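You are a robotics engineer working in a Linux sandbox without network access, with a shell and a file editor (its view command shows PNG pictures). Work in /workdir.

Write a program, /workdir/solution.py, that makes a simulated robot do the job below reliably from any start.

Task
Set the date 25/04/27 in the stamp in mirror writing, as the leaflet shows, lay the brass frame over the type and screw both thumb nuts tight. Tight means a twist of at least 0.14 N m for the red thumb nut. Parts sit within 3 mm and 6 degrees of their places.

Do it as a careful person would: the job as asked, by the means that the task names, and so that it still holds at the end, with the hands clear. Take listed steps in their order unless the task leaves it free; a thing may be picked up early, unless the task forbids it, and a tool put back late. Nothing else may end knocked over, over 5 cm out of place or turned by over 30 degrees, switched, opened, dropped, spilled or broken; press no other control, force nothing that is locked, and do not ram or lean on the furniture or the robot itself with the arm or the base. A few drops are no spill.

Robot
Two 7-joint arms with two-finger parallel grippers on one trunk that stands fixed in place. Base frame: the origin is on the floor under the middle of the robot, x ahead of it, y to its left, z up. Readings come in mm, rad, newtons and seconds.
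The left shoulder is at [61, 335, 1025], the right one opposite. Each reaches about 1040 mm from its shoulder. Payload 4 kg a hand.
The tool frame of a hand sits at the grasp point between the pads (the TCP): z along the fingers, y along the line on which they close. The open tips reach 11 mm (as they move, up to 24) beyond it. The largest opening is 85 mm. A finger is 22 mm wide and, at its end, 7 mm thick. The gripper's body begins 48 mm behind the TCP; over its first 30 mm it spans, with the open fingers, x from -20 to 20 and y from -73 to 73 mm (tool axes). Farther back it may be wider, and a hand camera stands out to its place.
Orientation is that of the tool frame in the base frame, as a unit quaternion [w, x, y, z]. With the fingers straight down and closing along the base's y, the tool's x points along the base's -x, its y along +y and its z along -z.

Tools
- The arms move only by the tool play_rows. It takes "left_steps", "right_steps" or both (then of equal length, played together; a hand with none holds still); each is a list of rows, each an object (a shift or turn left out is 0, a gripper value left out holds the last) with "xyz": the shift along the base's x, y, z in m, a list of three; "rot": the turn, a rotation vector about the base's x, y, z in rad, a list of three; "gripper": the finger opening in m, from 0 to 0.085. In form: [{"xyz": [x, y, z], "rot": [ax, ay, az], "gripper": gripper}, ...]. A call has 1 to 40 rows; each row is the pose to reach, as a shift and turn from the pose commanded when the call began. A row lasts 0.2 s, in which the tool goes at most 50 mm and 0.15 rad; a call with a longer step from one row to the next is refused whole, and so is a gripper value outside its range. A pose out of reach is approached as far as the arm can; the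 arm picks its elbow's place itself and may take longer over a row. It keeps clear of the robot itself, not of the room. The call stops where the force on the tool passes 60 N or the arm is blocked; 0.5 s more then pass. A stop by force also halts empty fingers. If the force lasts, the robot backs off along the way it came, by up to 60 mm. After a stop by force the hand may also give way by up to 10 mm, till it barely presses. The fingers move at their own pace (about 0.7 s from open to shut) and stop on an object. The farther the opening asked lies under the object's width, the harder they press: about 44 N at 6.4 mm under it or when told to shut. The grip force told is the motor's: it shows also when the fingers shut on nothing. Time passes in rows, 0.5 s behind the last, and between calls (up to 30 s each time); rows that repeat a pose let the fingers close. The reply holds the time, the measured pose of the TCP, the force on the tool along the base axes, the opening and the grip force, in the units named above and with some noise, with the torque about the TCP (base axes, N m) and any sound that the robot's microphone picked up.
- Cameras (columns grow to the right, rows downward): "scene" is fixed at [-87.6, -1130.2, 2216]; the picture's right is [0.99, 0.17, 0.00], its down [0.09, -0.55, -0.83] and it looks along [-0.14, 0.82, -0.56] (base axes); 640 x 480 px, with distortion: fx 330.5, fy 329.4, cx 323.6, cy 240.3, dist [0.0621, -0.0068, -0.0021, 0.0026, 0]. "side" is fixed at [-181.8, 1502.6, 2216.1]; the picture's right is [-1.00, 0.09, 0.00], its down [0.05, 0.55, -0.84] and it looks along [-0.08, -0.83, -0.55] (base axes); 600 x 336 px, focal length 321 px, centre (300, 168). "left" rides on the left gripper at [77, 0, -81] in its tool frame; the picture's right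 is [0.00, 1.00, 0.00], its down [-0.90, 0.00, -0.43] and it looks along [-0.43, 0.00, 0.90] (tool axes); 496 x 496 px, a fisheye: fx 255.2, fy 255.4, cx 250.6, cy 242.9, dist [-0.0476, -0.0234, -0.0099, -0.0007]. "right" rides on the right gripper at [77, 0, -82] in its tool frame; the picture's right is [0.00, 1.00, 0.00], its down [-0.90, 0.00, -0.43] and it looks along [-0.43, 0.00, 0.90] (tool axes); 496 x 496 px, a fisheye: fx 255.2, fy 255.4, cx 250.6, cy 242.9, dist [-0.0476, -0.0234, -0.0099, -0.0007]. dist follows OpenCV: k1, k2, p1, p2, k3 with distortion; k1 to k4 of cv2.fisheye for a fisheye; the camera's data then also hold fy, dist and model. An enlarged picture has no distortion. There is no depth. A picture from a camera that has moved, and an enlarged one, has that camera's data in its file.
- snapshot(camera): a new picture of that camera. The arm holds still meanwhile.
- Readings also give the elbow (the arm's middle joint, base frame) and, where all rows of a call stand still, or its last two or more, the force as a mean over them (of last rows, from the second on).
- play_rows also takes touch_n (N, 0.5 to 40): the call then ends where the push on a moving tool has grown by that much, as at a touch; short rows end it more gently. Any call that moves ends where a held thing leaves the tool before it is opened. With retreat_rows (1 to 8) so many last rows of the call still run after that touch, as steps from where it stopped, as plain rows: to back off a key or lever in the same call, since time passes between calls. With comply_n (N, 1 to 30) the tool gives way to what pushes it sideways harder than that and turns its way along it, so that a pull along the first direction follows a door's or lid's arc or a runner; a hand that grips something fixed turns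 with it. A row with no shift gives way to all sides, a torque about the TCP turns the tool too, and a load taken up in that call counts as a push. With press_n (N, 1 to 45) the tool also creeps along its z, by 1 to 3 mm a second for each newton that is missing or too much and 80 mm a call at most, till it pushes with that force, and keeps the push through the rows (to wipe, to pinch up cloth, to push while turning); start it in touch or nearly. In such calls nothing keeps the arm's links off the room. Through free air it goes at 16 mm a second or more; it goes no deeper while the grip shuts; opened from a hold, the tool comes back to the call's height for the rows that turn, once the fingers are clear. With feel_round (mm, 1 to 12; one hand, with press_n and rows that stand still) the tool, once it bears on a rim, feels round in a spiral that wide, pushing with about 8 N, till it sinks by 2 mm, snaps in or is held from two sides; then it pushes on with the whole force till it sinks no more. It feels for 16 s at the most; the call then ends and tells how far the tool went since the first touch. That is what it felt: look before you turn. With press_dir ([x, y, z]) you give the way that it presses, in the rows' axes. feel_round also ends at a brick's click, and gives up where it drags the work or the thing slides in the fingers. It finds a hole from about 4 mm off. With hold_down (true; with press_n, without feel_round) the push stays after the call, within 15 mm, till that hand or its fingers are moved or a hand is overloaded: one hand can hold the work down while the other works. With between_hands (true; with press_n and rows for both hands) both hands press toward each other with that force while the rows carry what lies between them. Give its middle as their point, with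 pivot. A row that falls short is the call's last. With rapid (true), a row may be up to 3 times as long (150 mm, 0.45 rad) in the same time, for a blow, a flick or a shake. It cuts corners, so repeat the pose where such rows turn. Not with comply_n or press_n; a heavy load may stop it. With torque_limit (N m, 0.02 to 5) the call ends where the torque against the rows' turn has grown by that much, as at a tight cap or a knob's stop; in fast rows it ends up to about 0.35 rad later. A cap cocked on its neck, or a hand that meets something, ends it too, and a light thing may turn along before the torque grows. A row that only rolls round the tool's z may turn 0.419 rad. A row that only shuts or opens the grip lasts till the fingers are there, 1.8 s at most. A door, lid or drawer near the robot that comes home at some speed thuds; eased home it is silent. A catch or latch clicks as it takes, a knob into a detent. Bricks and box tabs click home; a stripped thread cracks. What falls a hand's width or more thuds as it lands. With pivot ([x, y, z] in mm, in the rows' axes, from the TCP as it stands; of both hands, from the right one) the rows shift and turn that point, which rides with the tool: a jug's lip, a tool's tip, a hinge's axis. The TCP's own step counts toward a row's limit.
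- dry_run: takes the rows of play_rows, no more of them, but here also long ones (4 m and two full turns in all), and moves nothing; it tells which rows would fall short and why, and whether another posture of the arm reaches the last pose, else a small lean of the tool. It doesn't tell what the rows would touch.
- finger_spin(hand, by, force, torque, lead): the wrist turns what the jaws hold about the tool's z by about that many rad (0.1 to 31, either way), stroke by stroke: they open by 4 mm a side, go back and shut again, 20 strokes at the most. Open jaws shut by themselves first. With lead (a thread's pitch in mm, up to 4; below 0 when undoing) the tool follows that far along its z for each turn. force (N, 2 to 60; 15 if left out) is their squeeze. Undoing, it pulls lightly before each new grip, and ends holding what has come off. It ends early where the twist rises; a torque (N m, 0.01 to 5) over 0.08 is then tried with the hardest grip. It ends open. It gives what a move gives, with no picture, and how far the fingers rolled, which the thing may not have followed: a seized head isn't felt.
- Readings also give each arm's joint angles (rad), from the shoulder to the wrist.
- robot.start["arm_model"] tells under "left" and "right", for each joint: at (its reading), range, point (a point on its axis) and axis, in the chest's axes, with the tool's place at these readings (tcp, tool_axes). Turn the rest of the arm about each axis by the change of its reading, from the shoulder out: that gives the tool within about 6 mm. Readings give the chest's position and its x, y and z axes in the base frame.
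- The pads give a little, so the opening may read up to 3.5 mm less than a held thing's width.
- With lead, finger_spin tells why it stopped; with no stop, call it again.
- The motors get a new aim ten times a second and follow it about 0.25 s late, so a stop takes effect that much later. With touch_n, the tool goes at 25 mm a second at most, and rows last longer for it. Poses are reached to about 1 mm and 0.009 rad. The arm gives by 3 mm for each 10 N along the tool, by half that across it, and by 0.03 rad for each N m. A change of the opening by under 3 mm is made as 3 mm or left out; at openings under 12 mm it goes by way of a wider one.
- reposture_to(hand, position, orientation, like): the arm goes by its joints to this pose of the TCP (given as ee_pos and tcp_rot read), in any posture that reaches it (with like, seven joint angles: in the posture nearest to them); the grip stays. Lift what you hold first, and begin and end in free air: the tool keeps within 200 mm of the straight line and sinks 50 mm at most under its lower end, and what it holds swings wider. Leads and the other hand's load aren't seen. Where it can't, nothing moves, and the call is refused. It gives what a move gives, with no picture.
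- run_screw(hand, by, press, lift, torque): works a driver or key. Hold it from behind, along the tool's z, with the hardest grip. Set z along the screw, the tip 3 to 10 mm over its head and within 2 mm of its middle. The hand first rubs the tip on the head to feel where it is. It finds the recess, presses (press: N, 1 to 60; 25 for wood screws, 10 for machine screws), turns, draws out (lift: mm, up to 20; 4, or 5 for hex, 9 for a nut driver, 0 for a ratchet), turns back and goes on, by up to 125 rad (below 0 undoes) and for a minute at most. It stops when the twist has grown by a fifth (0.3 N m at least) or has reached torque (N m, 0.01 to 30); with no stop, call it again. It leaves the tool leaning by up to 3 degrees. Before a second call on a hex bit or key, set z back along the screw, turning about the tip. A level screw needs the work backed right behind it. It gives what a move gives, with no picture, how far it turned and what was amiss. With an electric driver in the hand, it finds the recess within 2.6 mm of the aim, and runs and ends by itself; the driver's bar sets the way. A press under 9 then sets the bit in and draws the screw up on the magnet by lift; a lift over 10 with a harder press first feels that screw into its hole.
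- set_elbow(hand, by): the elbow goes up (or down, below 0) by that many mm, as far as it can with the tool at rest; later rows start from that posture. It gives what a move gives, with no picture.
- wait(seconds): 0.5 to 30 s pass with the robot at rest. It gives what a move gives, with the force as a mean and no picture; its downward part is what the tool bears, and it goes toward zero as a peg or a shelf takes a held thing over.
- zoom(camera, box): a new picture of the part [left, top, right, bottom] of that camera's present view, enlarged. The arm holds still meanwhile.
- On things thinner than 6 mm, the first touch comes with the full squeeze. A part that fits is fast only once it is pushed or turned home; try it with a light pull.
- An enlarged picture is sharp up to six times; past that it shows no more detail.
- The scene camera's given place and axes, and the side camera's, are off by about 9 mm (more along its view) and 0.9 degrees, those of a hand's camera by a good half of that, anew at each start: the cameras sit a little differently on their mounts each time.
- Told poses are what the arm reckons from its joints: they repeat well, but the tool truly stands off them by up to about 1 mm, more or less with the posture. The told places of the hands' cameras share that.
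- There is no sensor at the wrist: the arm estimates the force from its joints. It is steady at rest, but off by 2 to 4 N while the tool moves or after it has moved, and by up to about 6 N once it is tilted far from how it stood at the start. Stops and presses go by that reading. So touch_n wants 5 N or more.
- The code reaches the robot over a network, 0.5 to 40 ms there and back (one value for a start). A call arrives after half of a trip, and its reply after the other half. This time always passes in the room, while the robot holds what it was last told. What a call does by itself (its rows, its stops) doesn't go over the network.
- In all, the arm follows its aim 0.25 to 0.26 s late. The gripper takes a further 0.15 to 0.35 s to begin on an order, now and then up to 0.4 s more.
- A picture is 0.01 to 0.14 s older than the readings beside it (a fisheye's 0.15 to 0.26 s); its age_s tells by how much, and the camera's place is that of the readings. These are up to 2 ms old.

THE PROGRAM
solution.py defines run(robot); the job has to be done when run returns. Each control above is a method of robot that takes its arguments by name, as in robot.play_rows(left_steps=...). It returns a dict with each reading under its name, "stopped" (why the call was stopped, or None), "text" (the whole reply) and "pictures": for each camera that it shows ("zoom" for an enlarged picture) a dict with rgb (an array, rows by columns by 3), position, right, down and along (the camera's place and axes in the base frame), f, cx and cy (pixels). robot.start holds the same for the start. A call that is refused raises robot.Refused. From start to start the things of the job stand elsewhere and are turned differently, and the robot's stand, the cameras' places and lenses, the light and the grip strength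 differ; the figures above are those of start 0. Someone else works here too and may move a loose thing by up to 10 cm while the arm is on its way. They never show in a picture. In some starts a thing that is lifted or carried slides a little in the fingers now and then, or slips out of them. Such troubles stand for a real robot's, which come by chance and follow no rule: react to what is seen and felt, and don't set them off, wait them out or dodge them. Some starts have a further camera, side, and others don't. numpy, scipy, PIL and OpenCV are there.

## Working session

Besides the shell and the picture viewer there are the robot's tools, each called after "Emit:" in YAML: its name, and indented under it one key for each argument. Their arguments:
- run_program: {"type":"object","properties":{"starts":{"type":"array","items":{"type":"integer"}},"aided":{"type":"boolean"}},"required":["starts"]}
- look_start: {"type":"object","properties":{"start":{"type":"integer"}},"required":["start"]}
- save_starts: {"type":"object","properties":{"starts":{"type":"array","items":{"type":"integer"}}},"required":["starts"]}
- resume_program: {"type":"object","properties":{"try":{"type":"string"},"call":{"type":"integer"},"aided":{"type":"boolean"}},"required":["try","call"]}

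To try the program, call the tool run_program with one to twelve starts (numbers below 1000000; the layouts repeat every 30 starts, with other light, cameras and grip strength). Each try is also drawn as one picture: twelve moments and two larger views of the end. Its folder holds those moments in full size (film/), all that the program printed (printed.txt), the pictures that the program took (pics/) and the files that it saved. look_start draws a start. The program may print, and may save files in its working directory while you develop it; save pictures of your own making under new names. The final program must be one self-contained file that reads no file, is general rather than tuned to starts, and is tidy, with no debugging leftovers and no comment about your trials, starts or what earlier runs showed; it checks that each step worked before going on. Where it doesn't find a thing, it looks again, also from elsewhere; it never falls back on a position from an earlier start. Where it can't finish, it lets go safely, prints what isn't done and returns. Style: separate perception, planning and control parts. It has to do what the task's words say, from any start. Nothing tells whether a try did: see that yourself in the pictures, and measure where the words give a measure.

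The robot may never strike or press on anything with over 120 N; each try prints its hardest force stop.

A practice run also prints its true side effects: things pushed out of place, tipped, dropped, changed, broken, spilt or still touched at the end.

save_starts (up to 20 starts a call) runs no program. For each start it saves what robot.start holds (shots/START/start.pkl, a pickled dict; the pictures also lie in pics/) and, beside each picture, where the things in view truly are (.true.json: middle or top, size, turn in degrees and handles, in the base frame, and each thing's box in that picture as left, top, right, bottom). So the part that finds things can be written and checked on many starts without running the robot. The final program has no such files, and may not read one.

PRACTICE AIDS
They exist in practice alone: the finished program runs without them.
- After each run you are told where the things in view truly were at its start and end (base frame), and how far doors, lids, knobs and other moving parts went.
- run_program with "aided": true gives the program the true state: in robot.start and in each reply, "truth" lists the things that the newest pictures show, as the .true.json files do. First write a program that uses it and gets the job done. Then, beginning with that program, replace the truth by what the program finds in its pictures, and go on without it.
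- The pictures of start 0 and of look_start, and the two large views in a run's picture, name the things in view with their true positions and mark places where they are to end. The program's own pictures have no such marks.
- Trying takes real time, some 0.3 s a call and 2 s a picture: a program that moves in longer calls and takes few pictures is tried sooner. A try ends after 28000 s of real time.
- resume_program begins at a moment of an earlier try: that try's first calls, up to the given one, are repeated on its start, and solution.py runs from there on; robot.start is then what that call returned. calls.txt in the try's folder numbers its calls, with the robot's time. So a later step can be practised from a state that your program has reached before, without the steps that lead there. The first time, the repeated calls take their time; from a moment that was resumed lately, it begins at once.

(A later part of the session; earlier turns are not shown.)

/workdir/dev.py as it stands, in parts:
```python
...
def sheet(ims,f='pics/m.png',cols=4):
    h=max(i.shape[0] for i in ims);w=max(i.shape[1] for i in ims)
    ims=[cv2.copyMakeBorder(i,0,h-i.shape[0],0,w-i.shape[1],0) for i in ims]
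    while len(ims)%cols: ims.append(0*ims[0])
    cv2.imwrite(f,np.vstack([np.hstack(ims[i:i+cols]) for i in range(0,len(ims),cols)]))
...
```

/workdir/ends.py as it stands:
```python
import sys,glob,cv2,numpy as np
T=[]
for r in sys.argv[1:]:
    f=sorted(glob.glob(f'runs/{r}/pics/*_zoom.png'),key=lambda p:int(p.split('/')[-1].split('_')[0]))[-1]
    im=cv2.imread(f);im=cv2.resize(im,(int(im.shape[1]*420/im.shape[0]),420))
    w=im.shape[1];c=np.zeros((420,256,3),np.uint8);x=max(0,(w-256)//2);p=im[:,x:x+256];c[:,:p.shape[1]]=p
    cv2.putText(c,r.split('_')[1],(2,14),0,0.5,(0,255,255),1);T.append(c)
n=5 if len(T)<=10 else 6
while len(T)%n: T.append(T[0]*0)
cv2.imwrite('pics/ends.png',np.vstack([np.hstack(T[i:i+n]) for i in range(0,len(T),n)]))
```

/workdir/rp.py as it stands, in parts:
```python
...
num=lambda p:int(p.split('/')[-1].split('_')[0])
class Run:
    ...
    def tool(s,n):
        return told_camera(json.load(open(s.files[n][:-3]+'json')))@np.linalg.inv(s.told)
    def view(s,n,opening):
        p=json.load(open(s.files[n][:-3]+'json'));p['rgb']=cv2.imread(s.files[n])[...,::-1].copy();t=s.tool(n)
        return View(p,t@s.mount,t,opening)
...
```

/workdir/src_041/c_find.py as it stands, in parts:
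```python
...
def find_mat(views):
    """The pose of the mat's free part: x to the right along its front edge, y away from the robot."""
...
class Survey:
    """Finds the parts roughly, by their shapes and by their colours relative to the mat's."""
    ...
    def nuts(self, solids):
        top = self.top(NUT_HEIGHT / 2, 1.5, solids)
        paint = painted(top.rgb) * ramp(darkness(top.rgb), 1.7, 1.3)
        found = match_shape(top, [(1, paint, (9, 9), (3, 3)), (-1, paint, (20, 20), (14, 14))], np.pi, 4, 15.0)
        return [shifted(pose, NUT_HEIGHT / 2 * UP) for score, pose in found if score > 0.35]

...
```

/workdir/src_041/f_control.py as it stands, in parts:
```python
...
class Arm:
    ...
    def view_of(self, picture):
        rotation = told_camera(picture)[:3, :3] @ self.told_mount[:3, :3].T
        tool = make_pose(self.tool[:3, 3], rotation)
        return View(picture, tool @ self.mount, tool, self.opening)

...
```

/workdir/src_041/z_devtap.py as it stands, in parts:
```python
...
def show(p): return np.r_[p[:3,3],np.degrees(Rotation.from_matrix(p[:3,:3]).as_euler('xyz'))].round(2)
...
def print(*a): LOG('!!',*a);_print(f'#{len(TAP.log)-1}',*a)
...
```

View /workdir/pics/m.png

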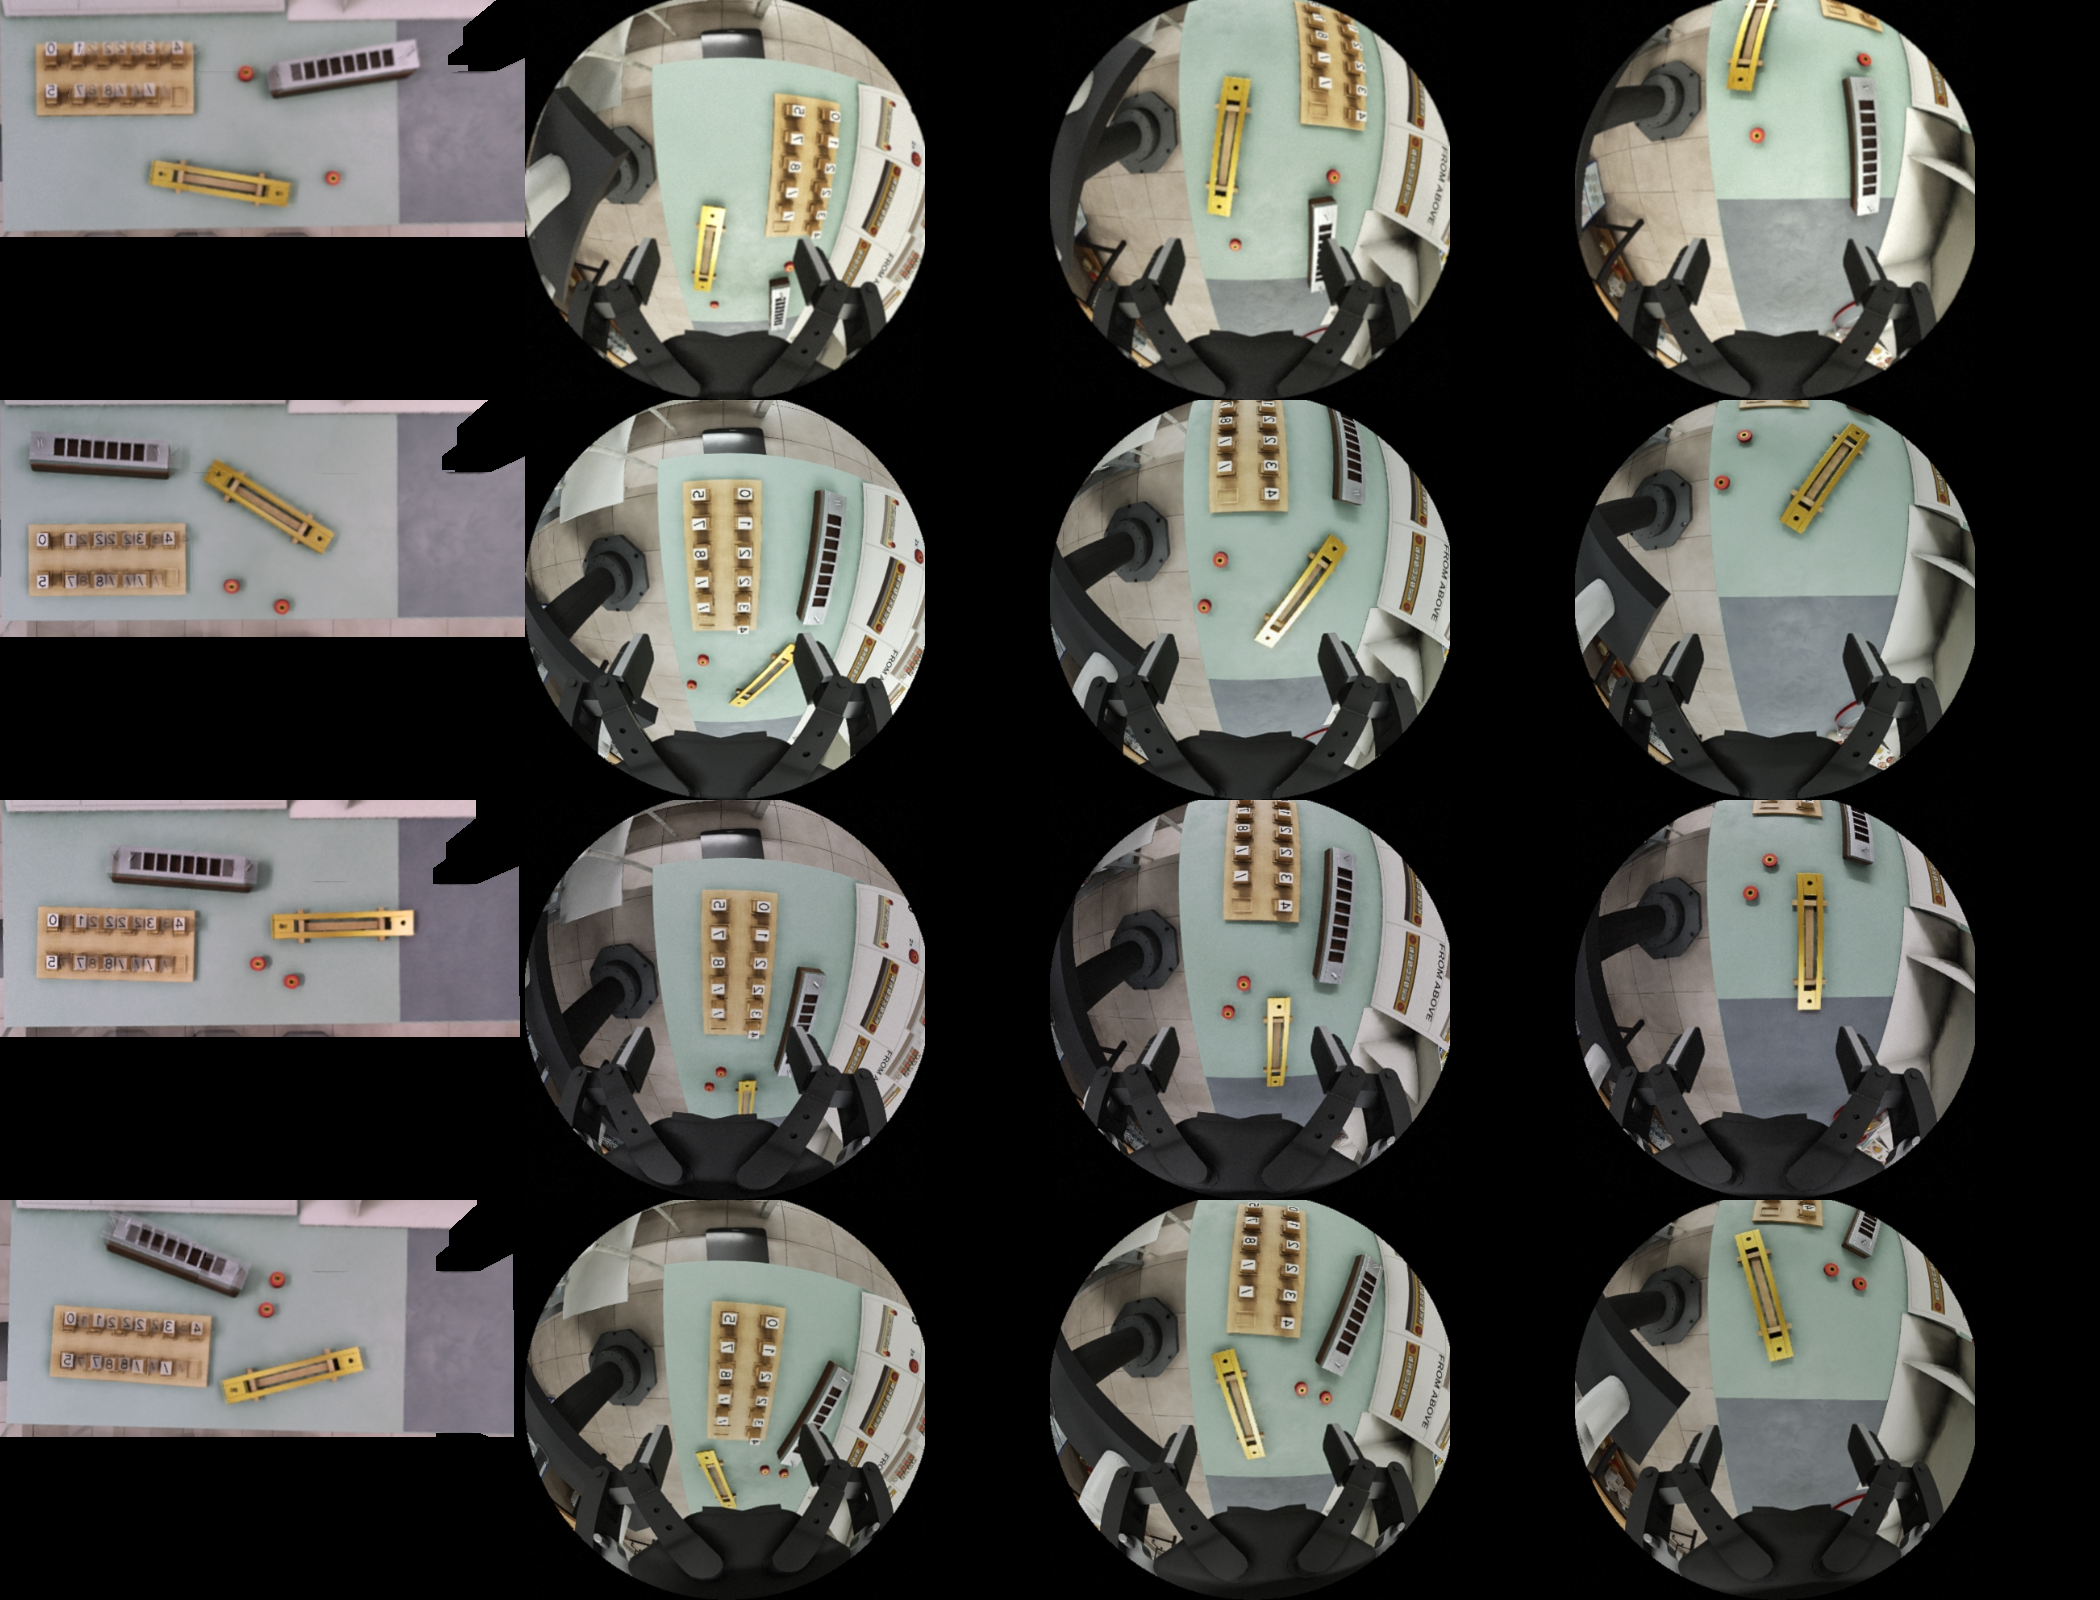

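```bash
cd /workdir && cat > t3.py <<'E'
from rp import *
ims=[]
for st in (124,126,127,129):
    r=Run(f'041_start{st}')
    arms=[Arm(r,s) for s in('left','right')];mat=find_mat([a.view_of(a.lens) for a in arms])
    ns=[n for n,f in r.files.items() if 'zoom' not in f][3:6]
    sv=Survey([r.view(n,85.1) for n in ns],mat)
    top=sv.top(6,1.5)
    print(st,ns,[p[:2,3].round() for p in sv.nuts([])])
    ims.append(np.clip(top.rgb,0,255).astype(np.uint8)[...,::-1].copy())
    pre=[n for n in r.files if n<ns[0]][-2:]
    print([show(r.tool(n)) for n in pre])
    ims+=[cv2.resize(r.view(n,85).rgb[...,::-1],(300,300)) for n in pre]
sheet(ims,cols=3)
E
python3 t3.py
```

```text
124 [290, 292, 294] [array([460., 464.]), array([725., 353.])]
[array([709.83, 351.94, 809.1 , 179.75,   0.07, -36.94]), array([535.4 , 506.47, 771.58, 180.  ,   0.14, -31.03])]
126 [166, 168, 171] [array([ 391., -423.]), array([ 514., -470.])]
[array([ 701.49, -392.12,  839.64,  179.7 ,   -0.05,   41.16]), array([ 466.77, -392.52,  771.06,  179.94,   -0.1 ,  -15.34])]
127 [289, 291, 293] [array([596., 106.]), array([742.,  82.])]
[array([ 731.51,   84.49,  808.35, -179.93,   -0.11,  -95.38]), array([ 572.9 ,   16.6 ,  771.86, -179.96,   -0.03,  -30.94])]
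129 [156, 159, 161] [array([ 502., -409.]), array([ 516., -520.])]
[array([ 642.91, -430.95,  838.31,  179.89,    0.23,   25.7 ]), array([ 494.91, -476.54,  771.68,  179.91,    0.28,  -13.48])]
```

View /workdir/pics/m.png

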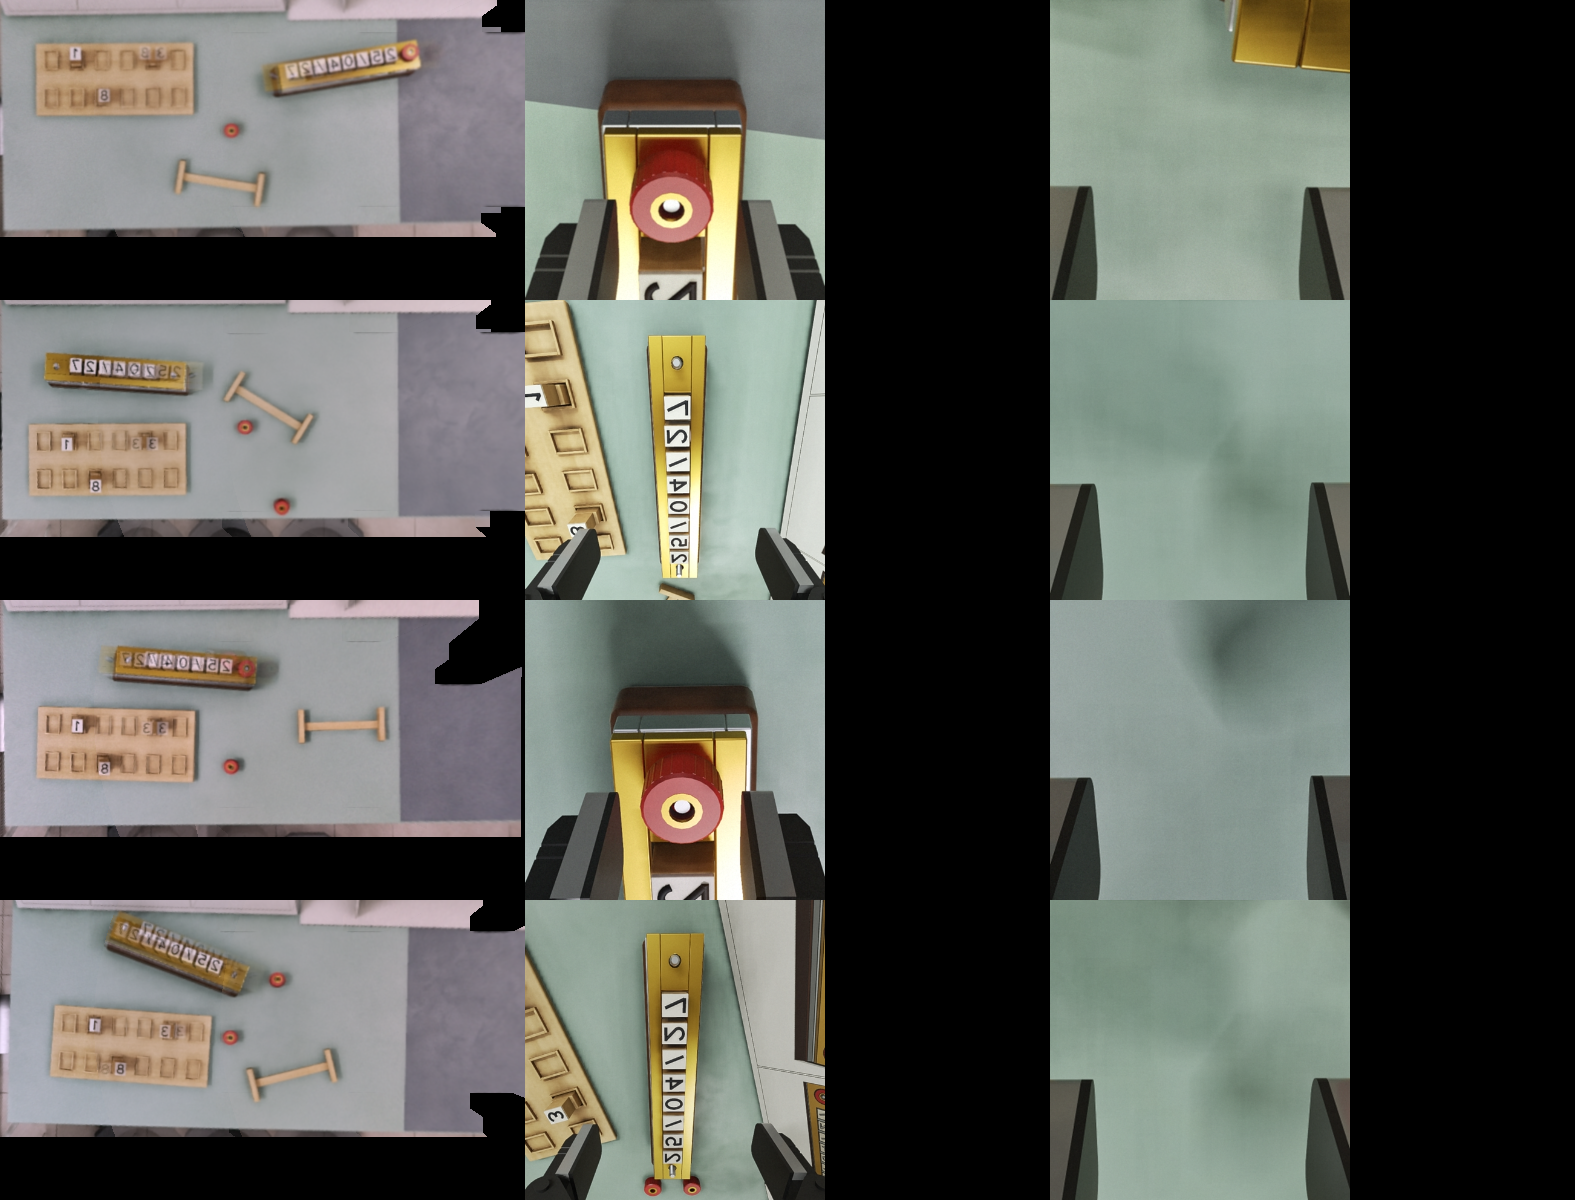

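Emit:
run_program:
  starts: [136,137,138,139,140,141,142,143,144,145,146,147]

```text
start 136: the program ran to its end; ended at 1023 s after 549 calls; force stops 0; side effects: none; picture: runs/043_start136/film.png
truly, at the start (base frame, mm): date stamp holder middle [643.0, -551.0, 745.0], turned -148.0 degrees; zero type middle [764.0, -279.0, 744.0], turned -143.0 degrees; two type middle [703.0, -325.0, 744.0], turned -143.0 degrees; two type middle [672.0, -348.0, 744.0], turned -143.0 degrees; four type middle [611.0, -393.0, 744.0], turned -143.0 degrees; five type middle [730.0, -234.0, 744.0], turned -143.0 degrees; seven type middle [700.0, -257.0, 744.0], turned -143.0 degrees; slash type middle [639.0, -303.0, 744.0], turned -143.0 degrees; slash type middle [608.0, -325.0, 744.0], turned -143.0 degrees; brass clamp frame middle [477.0, -541.0, 732.0], turned -110.0 degrees; red thumb nut middle [327.0, -573.0, 726.0], turned 53.0 degrees; frame rest middle [477.0, -541.0, 725.0], turned -110.0 degrees; drinking water tap middle [520.0, 67.0, 807.0], turned to 0.0 degrees (shut 0.0, open 25.0); three type middle [642.0, -370.0, 744.0], turned -143.0 degrees; date stamp leaflet middle [855.0, -600.0, 853.0], turned -135.0 degrees; type rack middle [671.0, -314.0, 726.0], turned -143.0 degrees
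truly, at the end (base frame, mm): date stamp holder middle [652.0, -550.0, 745.0], turned -148.0 degrees; zero type middle [644.0, -555.0, 760.0], turned -148.0 degrees; two type middle [690.0, -527.0, 760.0], turned -148.0 degrees; two type middle [598.0, -584.0, 760.0], turned -148.0 degrees; four type middle [659.0, -546.0, 760.0], turned -148.0 degrees; five type middle [614.0, -574.0, 760.0], turned -148.0 degrees; seven type middle [705.0, -517.0, 760.0], turned -148.0 degrees; slash type middle [629.0, -564.0, 760.0], turned -148.0 degrees; slash type middle [674.0, -536.0, 760.0], turned -148.0 degrees; brass clamp frame middle [651.0, -550.0, 758.0], turned -148.0 degrees; red thumb nut middle [727.0, -503.0, 767.0], turned -128.0 degrees; red thumb nut middle [576.0, -597.0, 767.0], turned 117.0 degrees; frame rest middle [477.0, -541.0, 725.0], turned -110.0 degrees; three type middle [642.0, -370.0, 744.0], turned -143.0 degrees; type rack middle [671.0, -314.0, 726.0], turned -143.0 degrees; eight type middle [669.0, -280.0, 744.0], turned -143.0 degrees
truly, parts that move: drinking water tap turns from 0 (shut) to 25 (open) degrees: 0 at the start, 0 to 0 on the way, 0 at the end
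Done: the date is set, and the nuts hold 0.25 and 0.25 N m.

start 137: the program ran to its end; ended at 940 s after 486 calls; force stops 0; side effects: none; picture: runs/043_start137/film.png
truly, at the start (base frame, mm): date stamp holder middle [591.0, 395.0, 745.0], turned -15.0 degrees; zero type middle [248.0, 635.0, 744.0], turned -51.0 degrees; two type middle [296.0, 576.0, 744.0], turned -51.0 degrees; two type middle [320.0, 547.0, 744.0], turned -51.0 degrees; four type middle [369.0, 488.0, 744.0], turned -51.0 degrees; five type middle [205.0, 599.0, 744.0], turned -51.0 degrees; seven type middle [229.0, 570.0, 744.0], turned -51.0 degrees; slash type middle [277.0, 511.0, 744.0], turned -51.0 degrees; slash type middle [301.0, 482.0, 744.0], turned -51.0 degrees; brass clamp frame middle [469.0, 356.0, 732.0], turned -45.0 degrees; red thumb nut middle [456.0, 465.0, 726.0], turned 152.0 degrees; red thumb nut middle [465.0, 531.0, 726.0], turned 143.0 degrees; three type middle [345.0, 518.0, 744.0], turned -51.0 degrees; eight type middle [253.0, 541.0, 744.0], turned -51.0 degrees; one type middle [272.0, 606.0, 744.0], turned -51.0 degrees; type rack middle [287.0, 544.0, 726.0], turned -51.0 degrees
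truly, at the end (base frame, mm): date stamp holder middle [600.0, 397.0, 745.0], turned -16.0 degrees; zero type middle [608.0, 394.0, 760.0], turned -16.0 degrees; two type middle [660.0, 379.0, 760.0], turned -16.0 degrees; two type middle [557.0, 409.0, 760.0], turned -16.0 degrees; four type middle [591.0, 399.0, 760.0], turned -16.0 degrees; five type middle [643.0, 384.0, 760.0], turned -16.0 degrees; seven type middle [539.0, 414.0, 760.0], turned -16.0 degrees; slash type middle [626.0, 389.0, 760.0], turned -16.0 degrees; slash type middle [574.0, 404.0, 760.0], turned -16.0 degrees; brass clamp frame middle [599.0, 396.0, 758.0], turned -16.0 degrees; red thumb nut middle [685.0, 372.0, 767.0], turned 128.0 degrees; red thumb nut middle [514.0, 421.0, 767.0], turned 90.0 degrees; three type middle [344.0, 518.0, 744.0], turned -50.0 degrees; frame rest middle [469.0, 356.0, 725.0], turned -45.0 degrees; type rack middle [287.0, 544.0, 726.0], turned -50.0 degrees; eight type middle [253.0, 541.0, 744.0], turned -50.0 degrees
Done: the date is set, and the nuts hold 0.31 and 0.31 N m.

start 138: the program ran to its end; ended at 878 s after 462 calls; force stops 0; side effects: none; picture: runs/043_start138/film.png
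truly, at the start (base frame, mm): date stamp holder middle [371.0, 684.0, 745.0], turned -62.0 degrees; zero type middle [223.0, 672.0, 744.0], turned -52.0 degrees; two type middle [269.0, 612.0, 744.0], turned -52.0 degrees; two type middle [293.0, 582.0, 744.0], turned -52.0 degrees; four type middle [339.0, 521.0, 744.0], turned -52.0 degrees; five type middle [179.0, 638.0, 744.0], turned -52.0 degrees; seven type middle [202.0, 608.0, 744.0], turned -52.0 degrees; slash type middle [248.0, 547.0, 744.0], turned -52.0 degrees; slash type middle [271.0, 517.0, 744.0], turned -52.0 degrees; brass clamp frame middle [501.0, 352.0, 732.0], turned -40.0 degrees; red thumb nut middle [539.0, 554.0, 726.0], turned -163.0 degrees; red thumb nut middle [483.0, 547.0, 726.0], turned -8.0 degrees; three type middle [316.0, 551.0, 744.0], turned -52.0 degrees; date stamp leaflet middle [518.0, 789.0, 853.0], turned -46.0 degrees; one type middle [246.0, 642.0, 744.0], turned -52.0 degrees; type rack middle [259.0, 580.0, 726.0], turned -52.0 degrees
truly, at the end (base frame, mm): date stamp holder middle [377.0, 690.0, 745.0], turned -64.0 degrees; zero type middle [381.0, 681.0, 760.0], turned -64.0 degrees; two type middle [358.0, 730.0, 760.0], turned -64.0 degrees; two type middle [405.0, 633.0, 760.0], turned -64.0 degrees; four type middle [374.0, 697.0, 760.0], turned -64.0 degrees; five type middle [397.0, 649.0, 760.0], turned -64.0 degrees; seven type middle [350.0, 746.0, 760.0], turned -64.0 degrees; slash type middle [366.0, 714.0, 760.0], turned -64.0 degrees; slash type middle [389.0, 666.0, 760.0], turned -64.0 degrees; brass clamp frame middle [378.0, 690.0, 758.0], turned -64.0 degrees; red thumb nut middle [338.0, 769.0, 767.0], turned 147.0 degrees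; red thumb nut middle [417.0, 610.0, 767.0], turned -126.0 degrees; three type middle [315.0, 551.0, 744.0], turned -52.0 degrees; frame rest middle [501.0, 352.0, 725.0], turned -40.0 degrees; type rack middle [258.0, 579.0, 726.0], turned -53.0 degrees; eight type middle [225.0, 577.0, 744.0], turned -53.0 degrees
Done: the date is set, and the nuts hold 0.24 and 0.21 N m.

start 139: the program ran to its end; ended at 973 s after 509 calls; force stops 0; side effects: none; picture: runs/043_start139/film.png
truly, at the start (base frame, mm): date stamp holder middle [642.0, -398.0, 745.0], turned 58.0 degrees; zero type middle [680.0, -225.0, 744.0], turned -132.0 degrees; two type middle [629.0, -281.0, 744.0], turned -132.0 degrees; two type middle [603.0, -309.0, 744.0], turned -132.0 degrees; four type middle [552.0, -366.0, 744.0], turned -132.0 degrees; five type middle [638.0, -187.0, 744.0], turned -132.0 degrees; seven type middle [612.0, -215.0, 744.0], turned -132.0 degrees; slash type middle [562.0, -272.0, 744.0], turned -132.0 degrees; slash type middle [536.0, -300.0, 744.0], turned -132.0 degrees; brass clamp frame middle [398.0, -444.0, 732.0], turned -131.0 degrees; red thumb nut middle [321.0, -576.0, 726.0], turned -49.0 degrees; red thumb nut middle [473.0, -577.0, 726.0], turned 8.0 degrees; frame rest middle [398.0, -444.0, 725.0], turned -131.0 degrees; drinking water tap middle [449.0, 138.0, 807.0], turned to 0.0 degrees (shut 0.0, open 25.0); three type middle [578.0, -338.0, 744.0], turned -132.0 degrees; mailer leaflet middle [475.0, -821.0, 853.0], turned 45.0 degrees
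truly, at the end (base frame, mm): date stamp holder middle [646.0, -396.0, 745.0], turned 55.0 degrees; zero type middle [641.0, -403.0, 760.0], turned -125.0 degrees; two type middle [672.0, -358.0, 760.0], turned -125.0 degrees; two type middle [610.0, -447.0, 760.0], turned -125.0 degrees; four type middle [651.0, -388.0, 760.0], turned -125.0 degrees; five type middle [620.0, -432.0, 760.0], turned -125.0 degrees; seven type middle [682.0, -344.0, 760.0], turned -125.0 degrees; slash type middle [630.0, -417.0, 760.0], turned -125.0 degrees; slash type middle [661.0, -373.0, 760.0], turned -125.0 degrees; brass clamp frame middle [645.0, -396.0, 758.0], turned -125.0 degrees; red thumb nut middle [697.0, -323.0, 767.0], turned 7.0 degrees; red thumb nut middle [595.0, -469.0, 767.0], turned 50.0 degrees; frame rest middle [398.0, -444.0, 725.0], turned -131.0 degrees; three type middle [578.0, -338.0, 744.0], turned -132.0 degrees; eight type middle [587.0, -244.0, 744.0], turned -132.0 degrees; type rack middle [595.0, -276.0, 726.0], turned -132.0 degrees
truly, parts that move: drinking water tap turns from 0 (shut) to 25 (open) degrees: 0 at the start, 0 to 0 on the way, 0 at the end
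Done: the date is set, and the nuts hold 0.22 and 0.27 N m.

start 140: the program ran to its end; ended at 988 s after 531 calls; force stops 0; side effects: none; picture: runs/043_start140/film.png
truly, at the start (base frame, mm): date stamp holder middle [660.0, -379.0, 745.0], turned -143.0 degrees; zero type middle [678.0, -192.0, 744.0], turned -130.0 degrees; two type middle [629.0, -251.0, 744.0], turned -130.0 degrees; two type middle [605.0, -280.0, 744.0], turned -130.0 degrees; four type middle [557.0, -339.0, 744.0], turned -130.0 degrees; five type middle [635.0, -157.0, 744.0], turned -130.0 degrees; seven type middle [611.0, -186.0, 744.0], turned -130.0 degrees; slash type middle [562.0, -245.0, 744.0], turned -130.0 degrees; slash type middle [538.0, -274.0, 744.0], turned -130.0 degrees; brass clamp frame middle [399.0, -430.0, 732.0], turned -128.0 degrees; red thumb nut middle [368.0, -372.0, 726.0], turned 26.0 degrees; red thumb nut middle [565.0, -476.0, 726.0], turned -8.0 degrees; eight type middle [586.0, -215.0, 744.0], turned -130.0 degrees; one type middle [654.0, -222.0, 744.0], turned -130.0 degrees; drinking water tap middle [449.0, 138.0, 807.0], turned to 0.0 degrees (shut 0.0, open 25.0); type rack middle [596.0, -248.0, 726.0], turned -130.0 degrees
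truly, at the end (base frame, mm): date stamp holder middle [671.0, -380.0, 745.0], turned -142.0 degrees; zero type middle [663.0, -385.0, 760.0], turned -143.0 degrees; two type middle [706.0, -352.0, 760.0], turned -142.0 degrees; two type middle [621.0, -418.0, 760.0], turned -143.0 degrees; four type middle [678.0, -374.0, 760.0], turned -142.0 degrees; five type middle [635.0, -407.0, 760.0], turned -143.0 degrees; seven type middle [721.0, -341.0, 760.0], turned -143.0 degrees; slash type middle [649.0, -396.0, 760.0], turned -143.0 degrees; slash type middle [692.0, -363.0, 760.0], turned -142.0 degrees; brass clamp frame middle [670.0, -379.0, 758.0], turned -142.0 degrees; red thumb nut middle [741.0, -325.0, 767.0], turned 33.0 degrees; red thumb nut middle [600.0, -434.0, 767.0], turned -12.0 degrees; frame rest middle [399.0, -430.0, 725.0], turned -128.0 degrees; three type middle [581.0, -310.0, 744.0], turned -130.0 degrees; type rack middle [596.0, -248.0, 726.0], turned -130.0 degrees; eight type middle [586.0, -215.0, 744.0], turned -130.0 degrees
truly, parts that move: drinking water tap turns from 0 (shut) to 25 (open) degrees: 0 at the start, 0 to 0 on the way, 0 at the end
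Done: the date is set, and the nuts hold 0.22 and 0.21 N m.

start 141: the program ran to its end; ended at 1036 s after 536 calls; force stops 0; side effects: none; picture: runs/043_start141/film.png
truly, at the start (base frame, mm): date stamp holder middle [758.0, 318.0, 745.0], turned -107.0 degrees; zero type middle [629.0, 439.0, 744.0], turned -89.0 degrees; two type middle [630.0, 363.0, 744.0], turned -89.0 degrees; two type middle [630.0, 325.0, 744.0], turned -89.0 degrees; four type middle [631.0, 249.0, 744.0], turned -89.0 degrees; five type middle [573.0, 439.0, 744.0], turned -89.0 degrees; seven type middle [574.0, 401.0, 744.0], turned -89.0 degrees; slash type middle [574.0, 325.0, 744.0], turned -89.0 degrees; slash type middle [575.0, 287.0, 744.0], turned -89.0 degrees; brass clamp frame middle [560.0, 94.0, 732.0], turned -86.0 degrees; red thumb nut middle [698.0, -60.0, 726.0], turned -172.0 degrees; red thumb nut middle [757.0, 84.0, 726.0], turned -165.0 degrees; drinking water tap middle [220.0, 515.0, 807.0], turned to 0.0 degrees (shut 0.0, open 25.0); frame rest middle [560.0, 94.0, 725.0], turned -86.0 degrees; eight type middle [574.0, 363.0, 744.0], turned -89.0 degrees; one type middle [630.0, 401.0, 744.0], turned -89.0 degrees
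truly, at the end (base frame, mm): date stamp holder middle [744.0, 317.0, 745.0], turned -109.0 degrees; zero type middle [740.0, 309.0, 760.0], turned -109.0 degrees; two type middle [758.0, 360.0, 760.0], turned -109.0 degrees; two type middle [723.0, 258.0, 760.0], turned -109.0 degrees; four type middle [746.0, 326.0, 760.0], turned -109.0 degrees; five type middle [729.0, 275.0, 760.0], turned -109.0 degrees; seven type middle [764.0, 377.0, 760.0], turned -109.0 degrees; slash type middle [734.0, 292.0, 760.0], turned -109.0 degrees; slash type middle [752.0, 343.0, 760.0], turned -109.0 degrees; brass clamp frame middle [743.0, 318.0, 758.0], turned -109.0 degrees; red thumb nut middle [773.0, 401.0, 767.0], turned -84.0 degrees; red thumb nut middle [714.0, 233.0, 767.0], turned 88.0 degrees; frame rest middle [560.0, 94.0, 725.0], turned -86.0 degrees; three type middle [631.0, 287.0, 744.0], turned -90.0 degrees; type rack middle [602.0, 344.0, 726.0], turned -90.0 degrees; one type middle [630.0, 401.0, 744.0], turned -90.0 degrees
truly, parts that move: drinking water tap turns from 0 (shut) to 25 (open) degrees: 0 at the start, 0 to 0 on the way, 0 at the end
Done: the date is set, and the nuts hold 0.23 and 0.21 N m.

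start 142: the program ran to its end; ended at 999 s after 541 calls; force stops 0; side effects: none; picture: runs/043_start142/film.png
truly, at the start (base frame, mm): date stamp holder middle [696.0, -488.0, 745.0], turned -151.0 degrees; zero type middle [754.0, -247.0, 744.0], turned -135.0 degrees; two type middle [700.0, -301.0, 744.0], turned -135.0 degrees; two type middle [673.0, -328.0, 744.0], turned -135.0 degrees; four type middle [619.0, -381.0, 744.0], turned -135.0 degrees; five type middle [714.0, -207.0, 744.0], turned -135.0 degrees; seven type middle [687.0, -234.0, 744.0], turned -135.0 degrees; slash type middle [633.0, -288.0, 744.0], turned -135.0 degrees; slash type middle [606.0, -315.0, 744.0], turned -135.0 degrees; brass clamp frame middle [485.0, -498.0, 732.0], turned -143.0 degrees; red thumb nut middle [514.0, -578.0, 726.0], turned 87.0 degrees; red thumb nut middle [586.0, -598.0, 726.0], turned 3.0 degrees; drinking water tap middle [520.0, 67.0, 807.0], turned to 0.0 degrees (shut 0.0, open 25.0); frame rest middle [485.0, -498.0, 725.0], turned -143.0 degrees; eight type middle [660.0, -261.0, 744.0], turned -135.0 degrees; type rack middle [666.0, -294.0, 726.0], turned -135.0 degrees
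truly, at the end (base frame, mm): date stamp holder middle [688.0, -489.0, 745.0], turned -152.0 degrees; zero type middle [679.0, -493.0, 760.0], turned -153.0 degrees; two type middle [727.0, -468.0, 760.0], turned -152.0 degrees; two type middle [631.0, -518.0, 760.0], turned -152.0 degrees; four type middle [695.0, -485.0, 760.0], turned -153.0 degrees; five type middle [647.0, -509.0, 760.0], turned -153.0 degrees; seven type middle [743.0, -460.0, 760.0], turned -153.0 degrees; slash type middle [711.0, -476.0, 760.0], turned -153.0 degrees; slash type middle [663.0, -501.0, 760.0], turned -152.0 degrees; brass clamp frame middle [687.0, -488.0, 758.0], turned -152.0 degrees; red thumb nut middle [767.0, -448.0, 767.0], turned 99.0 degrees; red thumb nut middle [609.0, -530.0, 767.0], turned 1.0 degrees; frame rest middle [485.0, -498.0, 725.0], turned -143.0 degrees; three type middle [646.0, -354.0, 744.0], turned -135.0 degrees; type rack middle [666.0, -294.0, 726.0], turned -135.0 degrees; eight type middle [660.0, -261.0, 744.0], turned -135.0 degrees
truly, parts that move: drinking water tap turns from 0 (shut) to 25 (open) degrees: 0 at the start, 0 to 0 on the way, 0 at the end
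Looking again: the arm was stopped: stopped in row 5 (right hand): the held thing left the tool; the commanded pose is now the measured one.
Done: the date is set, and the nuts hold 0.22 and 0.21 N m.

start 143: the program ran to its end; ended at 950 s after 507 calls; force stops 0; side effects: none; picture: runs/043_start143/film.png
truly, at the start (base frame, mm): date stamp holder middle [708.0, -401.0, 745.0], turned -153.0 degrees; zero type middle [716.0, -249.0, 744.0], turned -139.0 degrees; two type middle [659.0, -299.0, 744.0], turned -139.0 degrees; two type middle [630.0, -324.0, 744.0], turned -139.0 degrees; four type middle [573.0, -374.0, 744.0], turned -139.0 degrees; five type middle [680.0, -207.0, 744.0], turned -139.0 degrees; seven type middle [651.0, -232.0, 744.0], turned -139.0 degrees; slash type middle [594.0, -281.0, 744.0], turned -139.0 degrees; slash type middle [565.0, -306.0, 744.0], turned -139.0 degrees; brass clamp frame middle [398.0, -495.0, 732.0], turned -129.0 degrees; red thumb nut middle [563.0, -589.0, 726.0], turned 152.0 degrees; red thumb nut middle [476.0, -371.0, 726.0], turned -12.0 degrees; drinking water tap middle [484.0, 103.0, 807.0], turned to 0.0 degrees (shut 0.0, open 25.0); frame rest middle [398.0, -495.0, 725.0], turned -129.0 degrees; three type middle [602.0, -349.0, 744.0], turned -139.0 degrees; mailer leaflet middle [510.0, -857.0, 853.0], turned 45.0 degrees
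truly, at the end (base frame, mm): date stamp holder middle [690.0, -387.0, 745.0], turned -162.0 degrees; zero type middle [681.0, -390.0, 760.0], turned -162.0 degrees; two type middle [630.0, -406.0, 760.0], turned -162.0 degrees; two type middle [733.0, -373.0, 760.0], turned -162.0 degrees; four type middle [699.0, -384.0, 760.0], turned -162.0 degrees; five type middle [647.0, -400.0, 760.0], turned -162.0 degrees; seven type middle [750.0, -367.0, 760.0], turned -162.0 degrees; slash type middle [664.0, -395.0, 760.0], turned -162.0 degrees; slash type middle [716.0, -379.0, 760.0], turned -162.0 degrees; brass clamp frame middle [690.0, -386.0, 758.0], turned -162.0 degrees; red thumb nut middle [775.0, -360.0, 767.0], turned 149.0 degrees; red thumb nut middle [605.0, -414.0, 767.0], turned 5.0 degrees; three type middle [602.0, -348.0, 744.0], turned -139.0 degrees; frame rest middle [398.0, -495.0, 725.0], turned -129.0 degrees; type rack middle [626.0, -290.0, 726.0], turned -139.0 degrees; eight type middle [622.0, -256.0, 744.0], turned -139.0 degrees
truly, parts that move: drinking water tap turns from 0 (shut) to 25 (open) degrees: 0 at the start, 0 to 0 on the way, 0 at the end
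Done: the date is set, and the nuts hold 0.22 and 0.27 N m.

start 144: the program ran to its end; ended at 1025 s after 528 calls; force stops 0; side effects: none; picture: runs/043_start144/film.png
truly, at the start (base frame, mm): date stamp holder middle [631.0, -533.0, 745.0], turned -141.0 degrees; zero type middle [758.0, -303.0, 744.0], turned -136.0 degrees; two type middle [703.0, -356.0, 744.0], turned -136.0 degrees; two type middle [676.0, -383.0, 744.0], turned -136.0 degrees; four type middle [621.0, -436.0, 744.0], turned -136.0 degrees; five type middle [718.0, -263.0, 744.0], turned -136.0 degrees; seven type middle [691.0, -290.0, 744.0], turned -136.0 degrees; slash type middle [637.0, -343.0, 744.0], turned -136.0 degrees; slash type middle [610.0, -369.0, 744.0], turned -136.0 degrees; brass clamp frame middle [455.0, -555.0, 732.0], turned -123.0 degrees; red thumb nut middle [575.0, -316.0, 726.0], turned 51.0 degrees; red thumb nut middle [505.0, -672.0, 726.0], turned -147.0 degrees; drinking water tap middle [520.0, 67.0, 807.0], turned to 0.0 degrees (shut 0.0, open 25.0); frame rest middle [455.0, -555.0, 725.0], turned -123.0 degrees; three type middle [649.0, -409.0, 744.0], turned -136.0 degrees
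truly, at the end (base frame, mm): date stamp holder middle [638.0, -533.0, 745.0], turned -141.0 degrees; zero type middle [630.0, -539.0, 760.0], turned -141.0 degrees; two type middle [672.0, -505.0, 760.0], turned -141.0 degrees; two type middle [588.0, -573.0, 760.0], turned -141.0 degrees; four type middle [644.0, -527.0, 760.0], turned -141.0 degrees; five type middle [602.0, -562.0, 760.0], turned -141.0 degrees; seven type middle [686.0, -494.0, 760.0], turned -141.0 degrees; slash type middle [616.0, -550.0, 760.0], turned -141.0 degrees; slash type middle [658.0, -516.0, 760.0], turned -141.0 degrees; brass clamp frame middle [637.0, -532.0, 758.0], turned -141.0 degrees; red thumb nut middle [707.0, -477.0, 767.0], turned 72.0 degrees; red thumb nut middle [568.0, -589.0, 767.0], turned -131.0 degrees; three type middle [649.0, -409.0, 744.0], turned -136.0 degrees; frame rest middle [455.0, -555.0, 725.0], turned -123.0 degrees; type rack middle [670.0, -349.0, 726.0], turned -136.0 degrees; eight type middle [664.0, -316.0, 744.0], turned -136.0 degrees
truly, parts that move: drinking water tap turns from 0 (shut) to 25 (open) degrees: 0 at the start, 0 to 0 on the way, 0 at the end
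Looking again: the nut is not where it should be.
Done: the date is set, and the nuts hold 0.23 and 0.27 N m.

start 145: the program ran to its end; ended at 963 s after 509 calls; force stops 0; side effects: none; picture: runs/043_start145/film.png
truly, at the start (base frame, mm): date stamp holder middle [746.0, 318.0, 745.0], turned -62.0 degrees; zero type middle [622.0, 438.0, 744.0], turned -86.0 degrees; two type middle [627.0, 363.0, 744.0], turned -86.0 degrees; two type middle [630.0, 325.0, 744.0], turned -86.0 degrees; four type middle [636.0, 249.0, 744.0], turned -86.0 degrees; five type middle [566.0, 434.0, 744.0], turned -86.0 degrees; seven type middle [569.0, 396.0, 744.0], turned -86.0 degrees; slash type middle [575.0, 321.0, 744.0], turned -86.0 degrees; slash type middle [577.0, 283.0, 744.0], turned -86.0 degrees; brass clamp frame middle [601.0, 47.0, 732.0], turned -108.0 degrees; red thumb nut middle [734.0, 25.0, 726.0], turned -10.0 degrees; red thumb nut middle [723.0, 91.0, 726.0], turned -156.0 degrees; drinking water tap middle [220.0, 515.0, 807.0], turned to 0.0 degrees (shut 0.0, open 25.0); eight type middle [572.0, 358.0, 744.0], turned -86.0 degrees; one type middle [625.0, 401.0, 744.0], turned -86.0 degrees; type rack middle [601.0, 342.0, 726.0], turned -86.0 degrees
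truly, at the end (base frame, mm): date stamp holder middle [733.0, 318.0, 745.0], turned -69.0 degrees; zero type middle [736.0, 310.0, 760.0], turned -70.0 degrees; two type middle [717.0, 361.0, 760.0], turned -69.0 degrees; two type middle [755.0, 259.0, 760.0], turned -69.0 degrees; four type middle [730.0, 326.0, 760.0], turned -70.0 degrees; five type middle [749.0, 276.0, 760.0], turned -69.0 degrees; seven type middle [711.0, 377.0, 760.0], turned -70.0 degrees; slash type middle [724.0, 343.0, 760.0], turned -69.0 degrees; slash type middle [742.0, 293.0, 760.0], turned -69.0 degrees; brass clamp frame middle [732.0, 319.0, 758.0], turned -69.0 degrees; red thumb nut middle [702.0, 402.0, 767.0], turned 114.0 degrees; red thumb nut middle [764.0, 235.0, 767.0], turned 75.0 degrees; three type middle [633.0, 287.0, 744.0], turned -86.0 degrees; frame rest middle [601.0, 47.0, 725.0], turned -108.0 degrees; type rack middle [601.0, 342.0, 726.0], turned -86.0 degrees; one type middle [624.0, 401.0, 744.0], turned -86.0 degrees
truly, parts that move: drinking water tap turns from 0 (shut) to 25 (open) degrees: 0 at the start, 0 to 0 on the way, 0 at the end
Looking again: the arm was stopped: stopped in row 9 (left hand): the held thing left the tool; the commanded pose is now the measured one.
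Done: the date is set, and the nuts hold 0.22 and 0.21 N m.

start 146: the program ran to its end; ended at 1037 s after 542 calls; force stops 0; side effects: none; picture: runs/043_start146/film.png
truly, at the start (base frame, mm): date stamp holder middle [720.0, 211.0, 745.0], turned 95.0 degrees; zero type middle [616.0, 427.0, 744.0], turned -91.0 degrees; two type middle [615.0, 351.0, 744.0], turned -91.0 degrees; two type middle [614.0, 313.0, 744.0], turned -91.0 degrees; four type middle [612.0, 237.0, 744.0], turned -91.0 degrees; five type middle [560.0, 428.0, 744.0], turned -91.0 degrees; seven type middle [559.0, 390.0, 744.0], turned -91.0 degrees; slash type middle [558.0, 314.0, 744.0], turned -91.0 degrees; slash type middle [557.0, 276.0, 744.0], turned -91.0 degrees; brass clamp frame middle [611.0, 88.0, 732.0], turned -85.0 degrees; red thumb nut middle [687.0, -34.0, 726.0], turned 80.0 degrees; red thumb nut middle [754.0, -35.0, 726.0], turned 27.0 degrees; eight type middle [559.0, 352.0, 744.0], turned -91.0 degrees; drinking water tap middle [220.0, 515.0, 807.0], turned to 0.0 degrees (shut 0.0, open 25.0); frame rest middle [611.0, 88.0, 725.0], turned -85.0 degrees; one type middle [615.0, 389.0, 744.0], turned -91.0 degrees
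truly, at the end (base frame, mm): date stamp holder middle [727.0, 211.0, 745.0], turned 95.0 degrees; zero type middle [727.0, 202.0, 760.0], turned -85.0 degrees; two type middle [723.0, 256.0, 760.0], turned -85.0 degrees; two type middle [732.0, 148.0, 760.0], turned -85.0 degrees; four type middle [726.0, 220.0, 760.0], turned -85.0 degrees; five type middle [730.0, 166.0, 760.0], turned -85.0 degrees; seven type middle [721.0, 274.0, 760.0], turned -85.0 degrees; slash type middle [729.0, 184.0, 760.0], turned -85.0 degrees; slash type middle [724.0, 238.0, 760.0], turned -85.0 degrees; brass clamp frame middle [726.0, 212.0, 758.0], turned -85.0 degrees; red thumb nut middle [719.0, 300.0, 767.0], turned 177.0 degrees; red thumb nut middle [734.0, 122.0, 767.0], turned -37.0 degrees; frame rest middle [611.0, 88.0, 725.0], turned -85.0 degrees; three type middle [613.0, 275.0, 744.0], turned -91.0 degrees; type rack middle [586.0, 332.0, 726.0], turned -91.0 degrees; eight type middle [559.0, 352.0, 744.0], turned -91.0 degrees
truly, parts that move: drinking water tap turns from 0 (shut) to 25 (open) degrees: 0 at the start, 0 to 0 on the way, 0 at the end
Done: the date is set, and the nuts hold 0.21 and 0.24 N m.

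start 147: the program ran to its end; ended at 989 s after 514 calls; force stops 0; side effects: none; picture: runs/043_start147/film.png
truly, at the start (base frame, mm): date stamp holder middle [702.0, 29.0, 745.0], turned -123.0 degrees; zero type middle [669.0, 479.0, 744.0], turned -85.0 degrees; two type middle [676.0, 404.0, 744.0], turned -85.0 degrees; two type middle [679.0, 366.0, 744.0], turned -85.0 degrees; four type middle [686.0, 290.0, 744.0], turned -85.0 degrees; five type middle [613.0, 474.0, 744.0], turned -85.0 degrees; seven type middle [616.0, 436.0, 744.0], turned -85.0 degrees; slash type middle [623.0, 361.0, 744.0], turned -85.0 degrees; slash type middle [627.0, 323.0, 744.0], turned -85.0 degrees; brass clamp frame middle [571.0, 88.0, 732.0], turned -96.0 degrees; red thumb nut middle [758.0, 267.0, 726.0], turned -97.0 degrees; red thumb nut middle [541.0, 408.0, 726.0], turned -129.0 degrees; eight type middle [620.0, 398.0, 744.0], turned -85.0 degrees; one type middle [672.0, 441.0, 744.0], turned -85.0 degrees; type rack middle [649.0, 382.0, 726.0], turned -85.0 degrees; three type middle [683.0, 328.0, 744.0], turned -85.0 degrees
truly, at the end (base frame, mm): date stamp holder middle [689.0, 34.0, 745.0], turned -124.0 degrees; zero type middle [683.0, 27.0, 760.0], turned -124.0 degrees; two type middle [713.0, 72.0, 760.0], turned -124.0 degrees; two type middle [653.0, -18.0, 760.0], turned -124.0 degrees; four type middle [693.0, 42.0, 760.0], turned -124.0 degrees; five type middle [663.0, -3.0, 760.0], turned -124.0 degrees; seven type middle [724.0, 87.0, 760.0], turned -124.0 degrees; slash type middle [704.0, 57.0, 760.0], turned -124.0 degrees; slash type middle [673.0, 12.0, 760.0], turned -124.0 degrees;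 brass clamp frame middle [688.0, 35.0, 758.0], turned -124.0 degrees; red thumb nut middle [639.0, -40.0, 767.0], turned 134.0 degrees; red thumb nut middle [738.0, 108.0, 767.0], turned 69.0 degrees; three type middle [682.0, 328.0, 744.0], turned -85.0 degrees; frame rest middle [571.0, 88.0, 725.0], turned -96.0 degrees; eight type middle [620.0, 398.0, 744.0], turned -85.0 degrees; type rack middle [649.0, 382.0, 726.0], turned -85.0 degrees
Looking again: the nut is not where it should be.
Done: the date is set, and the nuts hold 0.25 and 0.28 N m.
```

```bash
cd /workdir && python3 ends.py $(cd runs; ls -d 043_*); cmp solution.py solution_041.py && echo same; cat > t3.py <<'E'
from rp import *
ims=[]
for st in (142,145,144,147):
    fs={num(f):f for f in sorted(glob.glob(f'runs/043_start{st}/pics/*.png'),key=num) if num(f)}
    ns=[n for n,f in fs.items() if 'zoom' not in f]
    pre=[n for n in fs if n<ns[3]][-1]
    for n in (ns[1],pre,ns[3],ns[4]):
        im=cv2.resize(cv2.imread(fs[n]),(380,380));cv2.putText(im,f'{st} {n}',(3,14),0,.5,(0,255,255),1);ims.append(im)
sheet(ims)
E
python3 t3.py
```

```text
same
```

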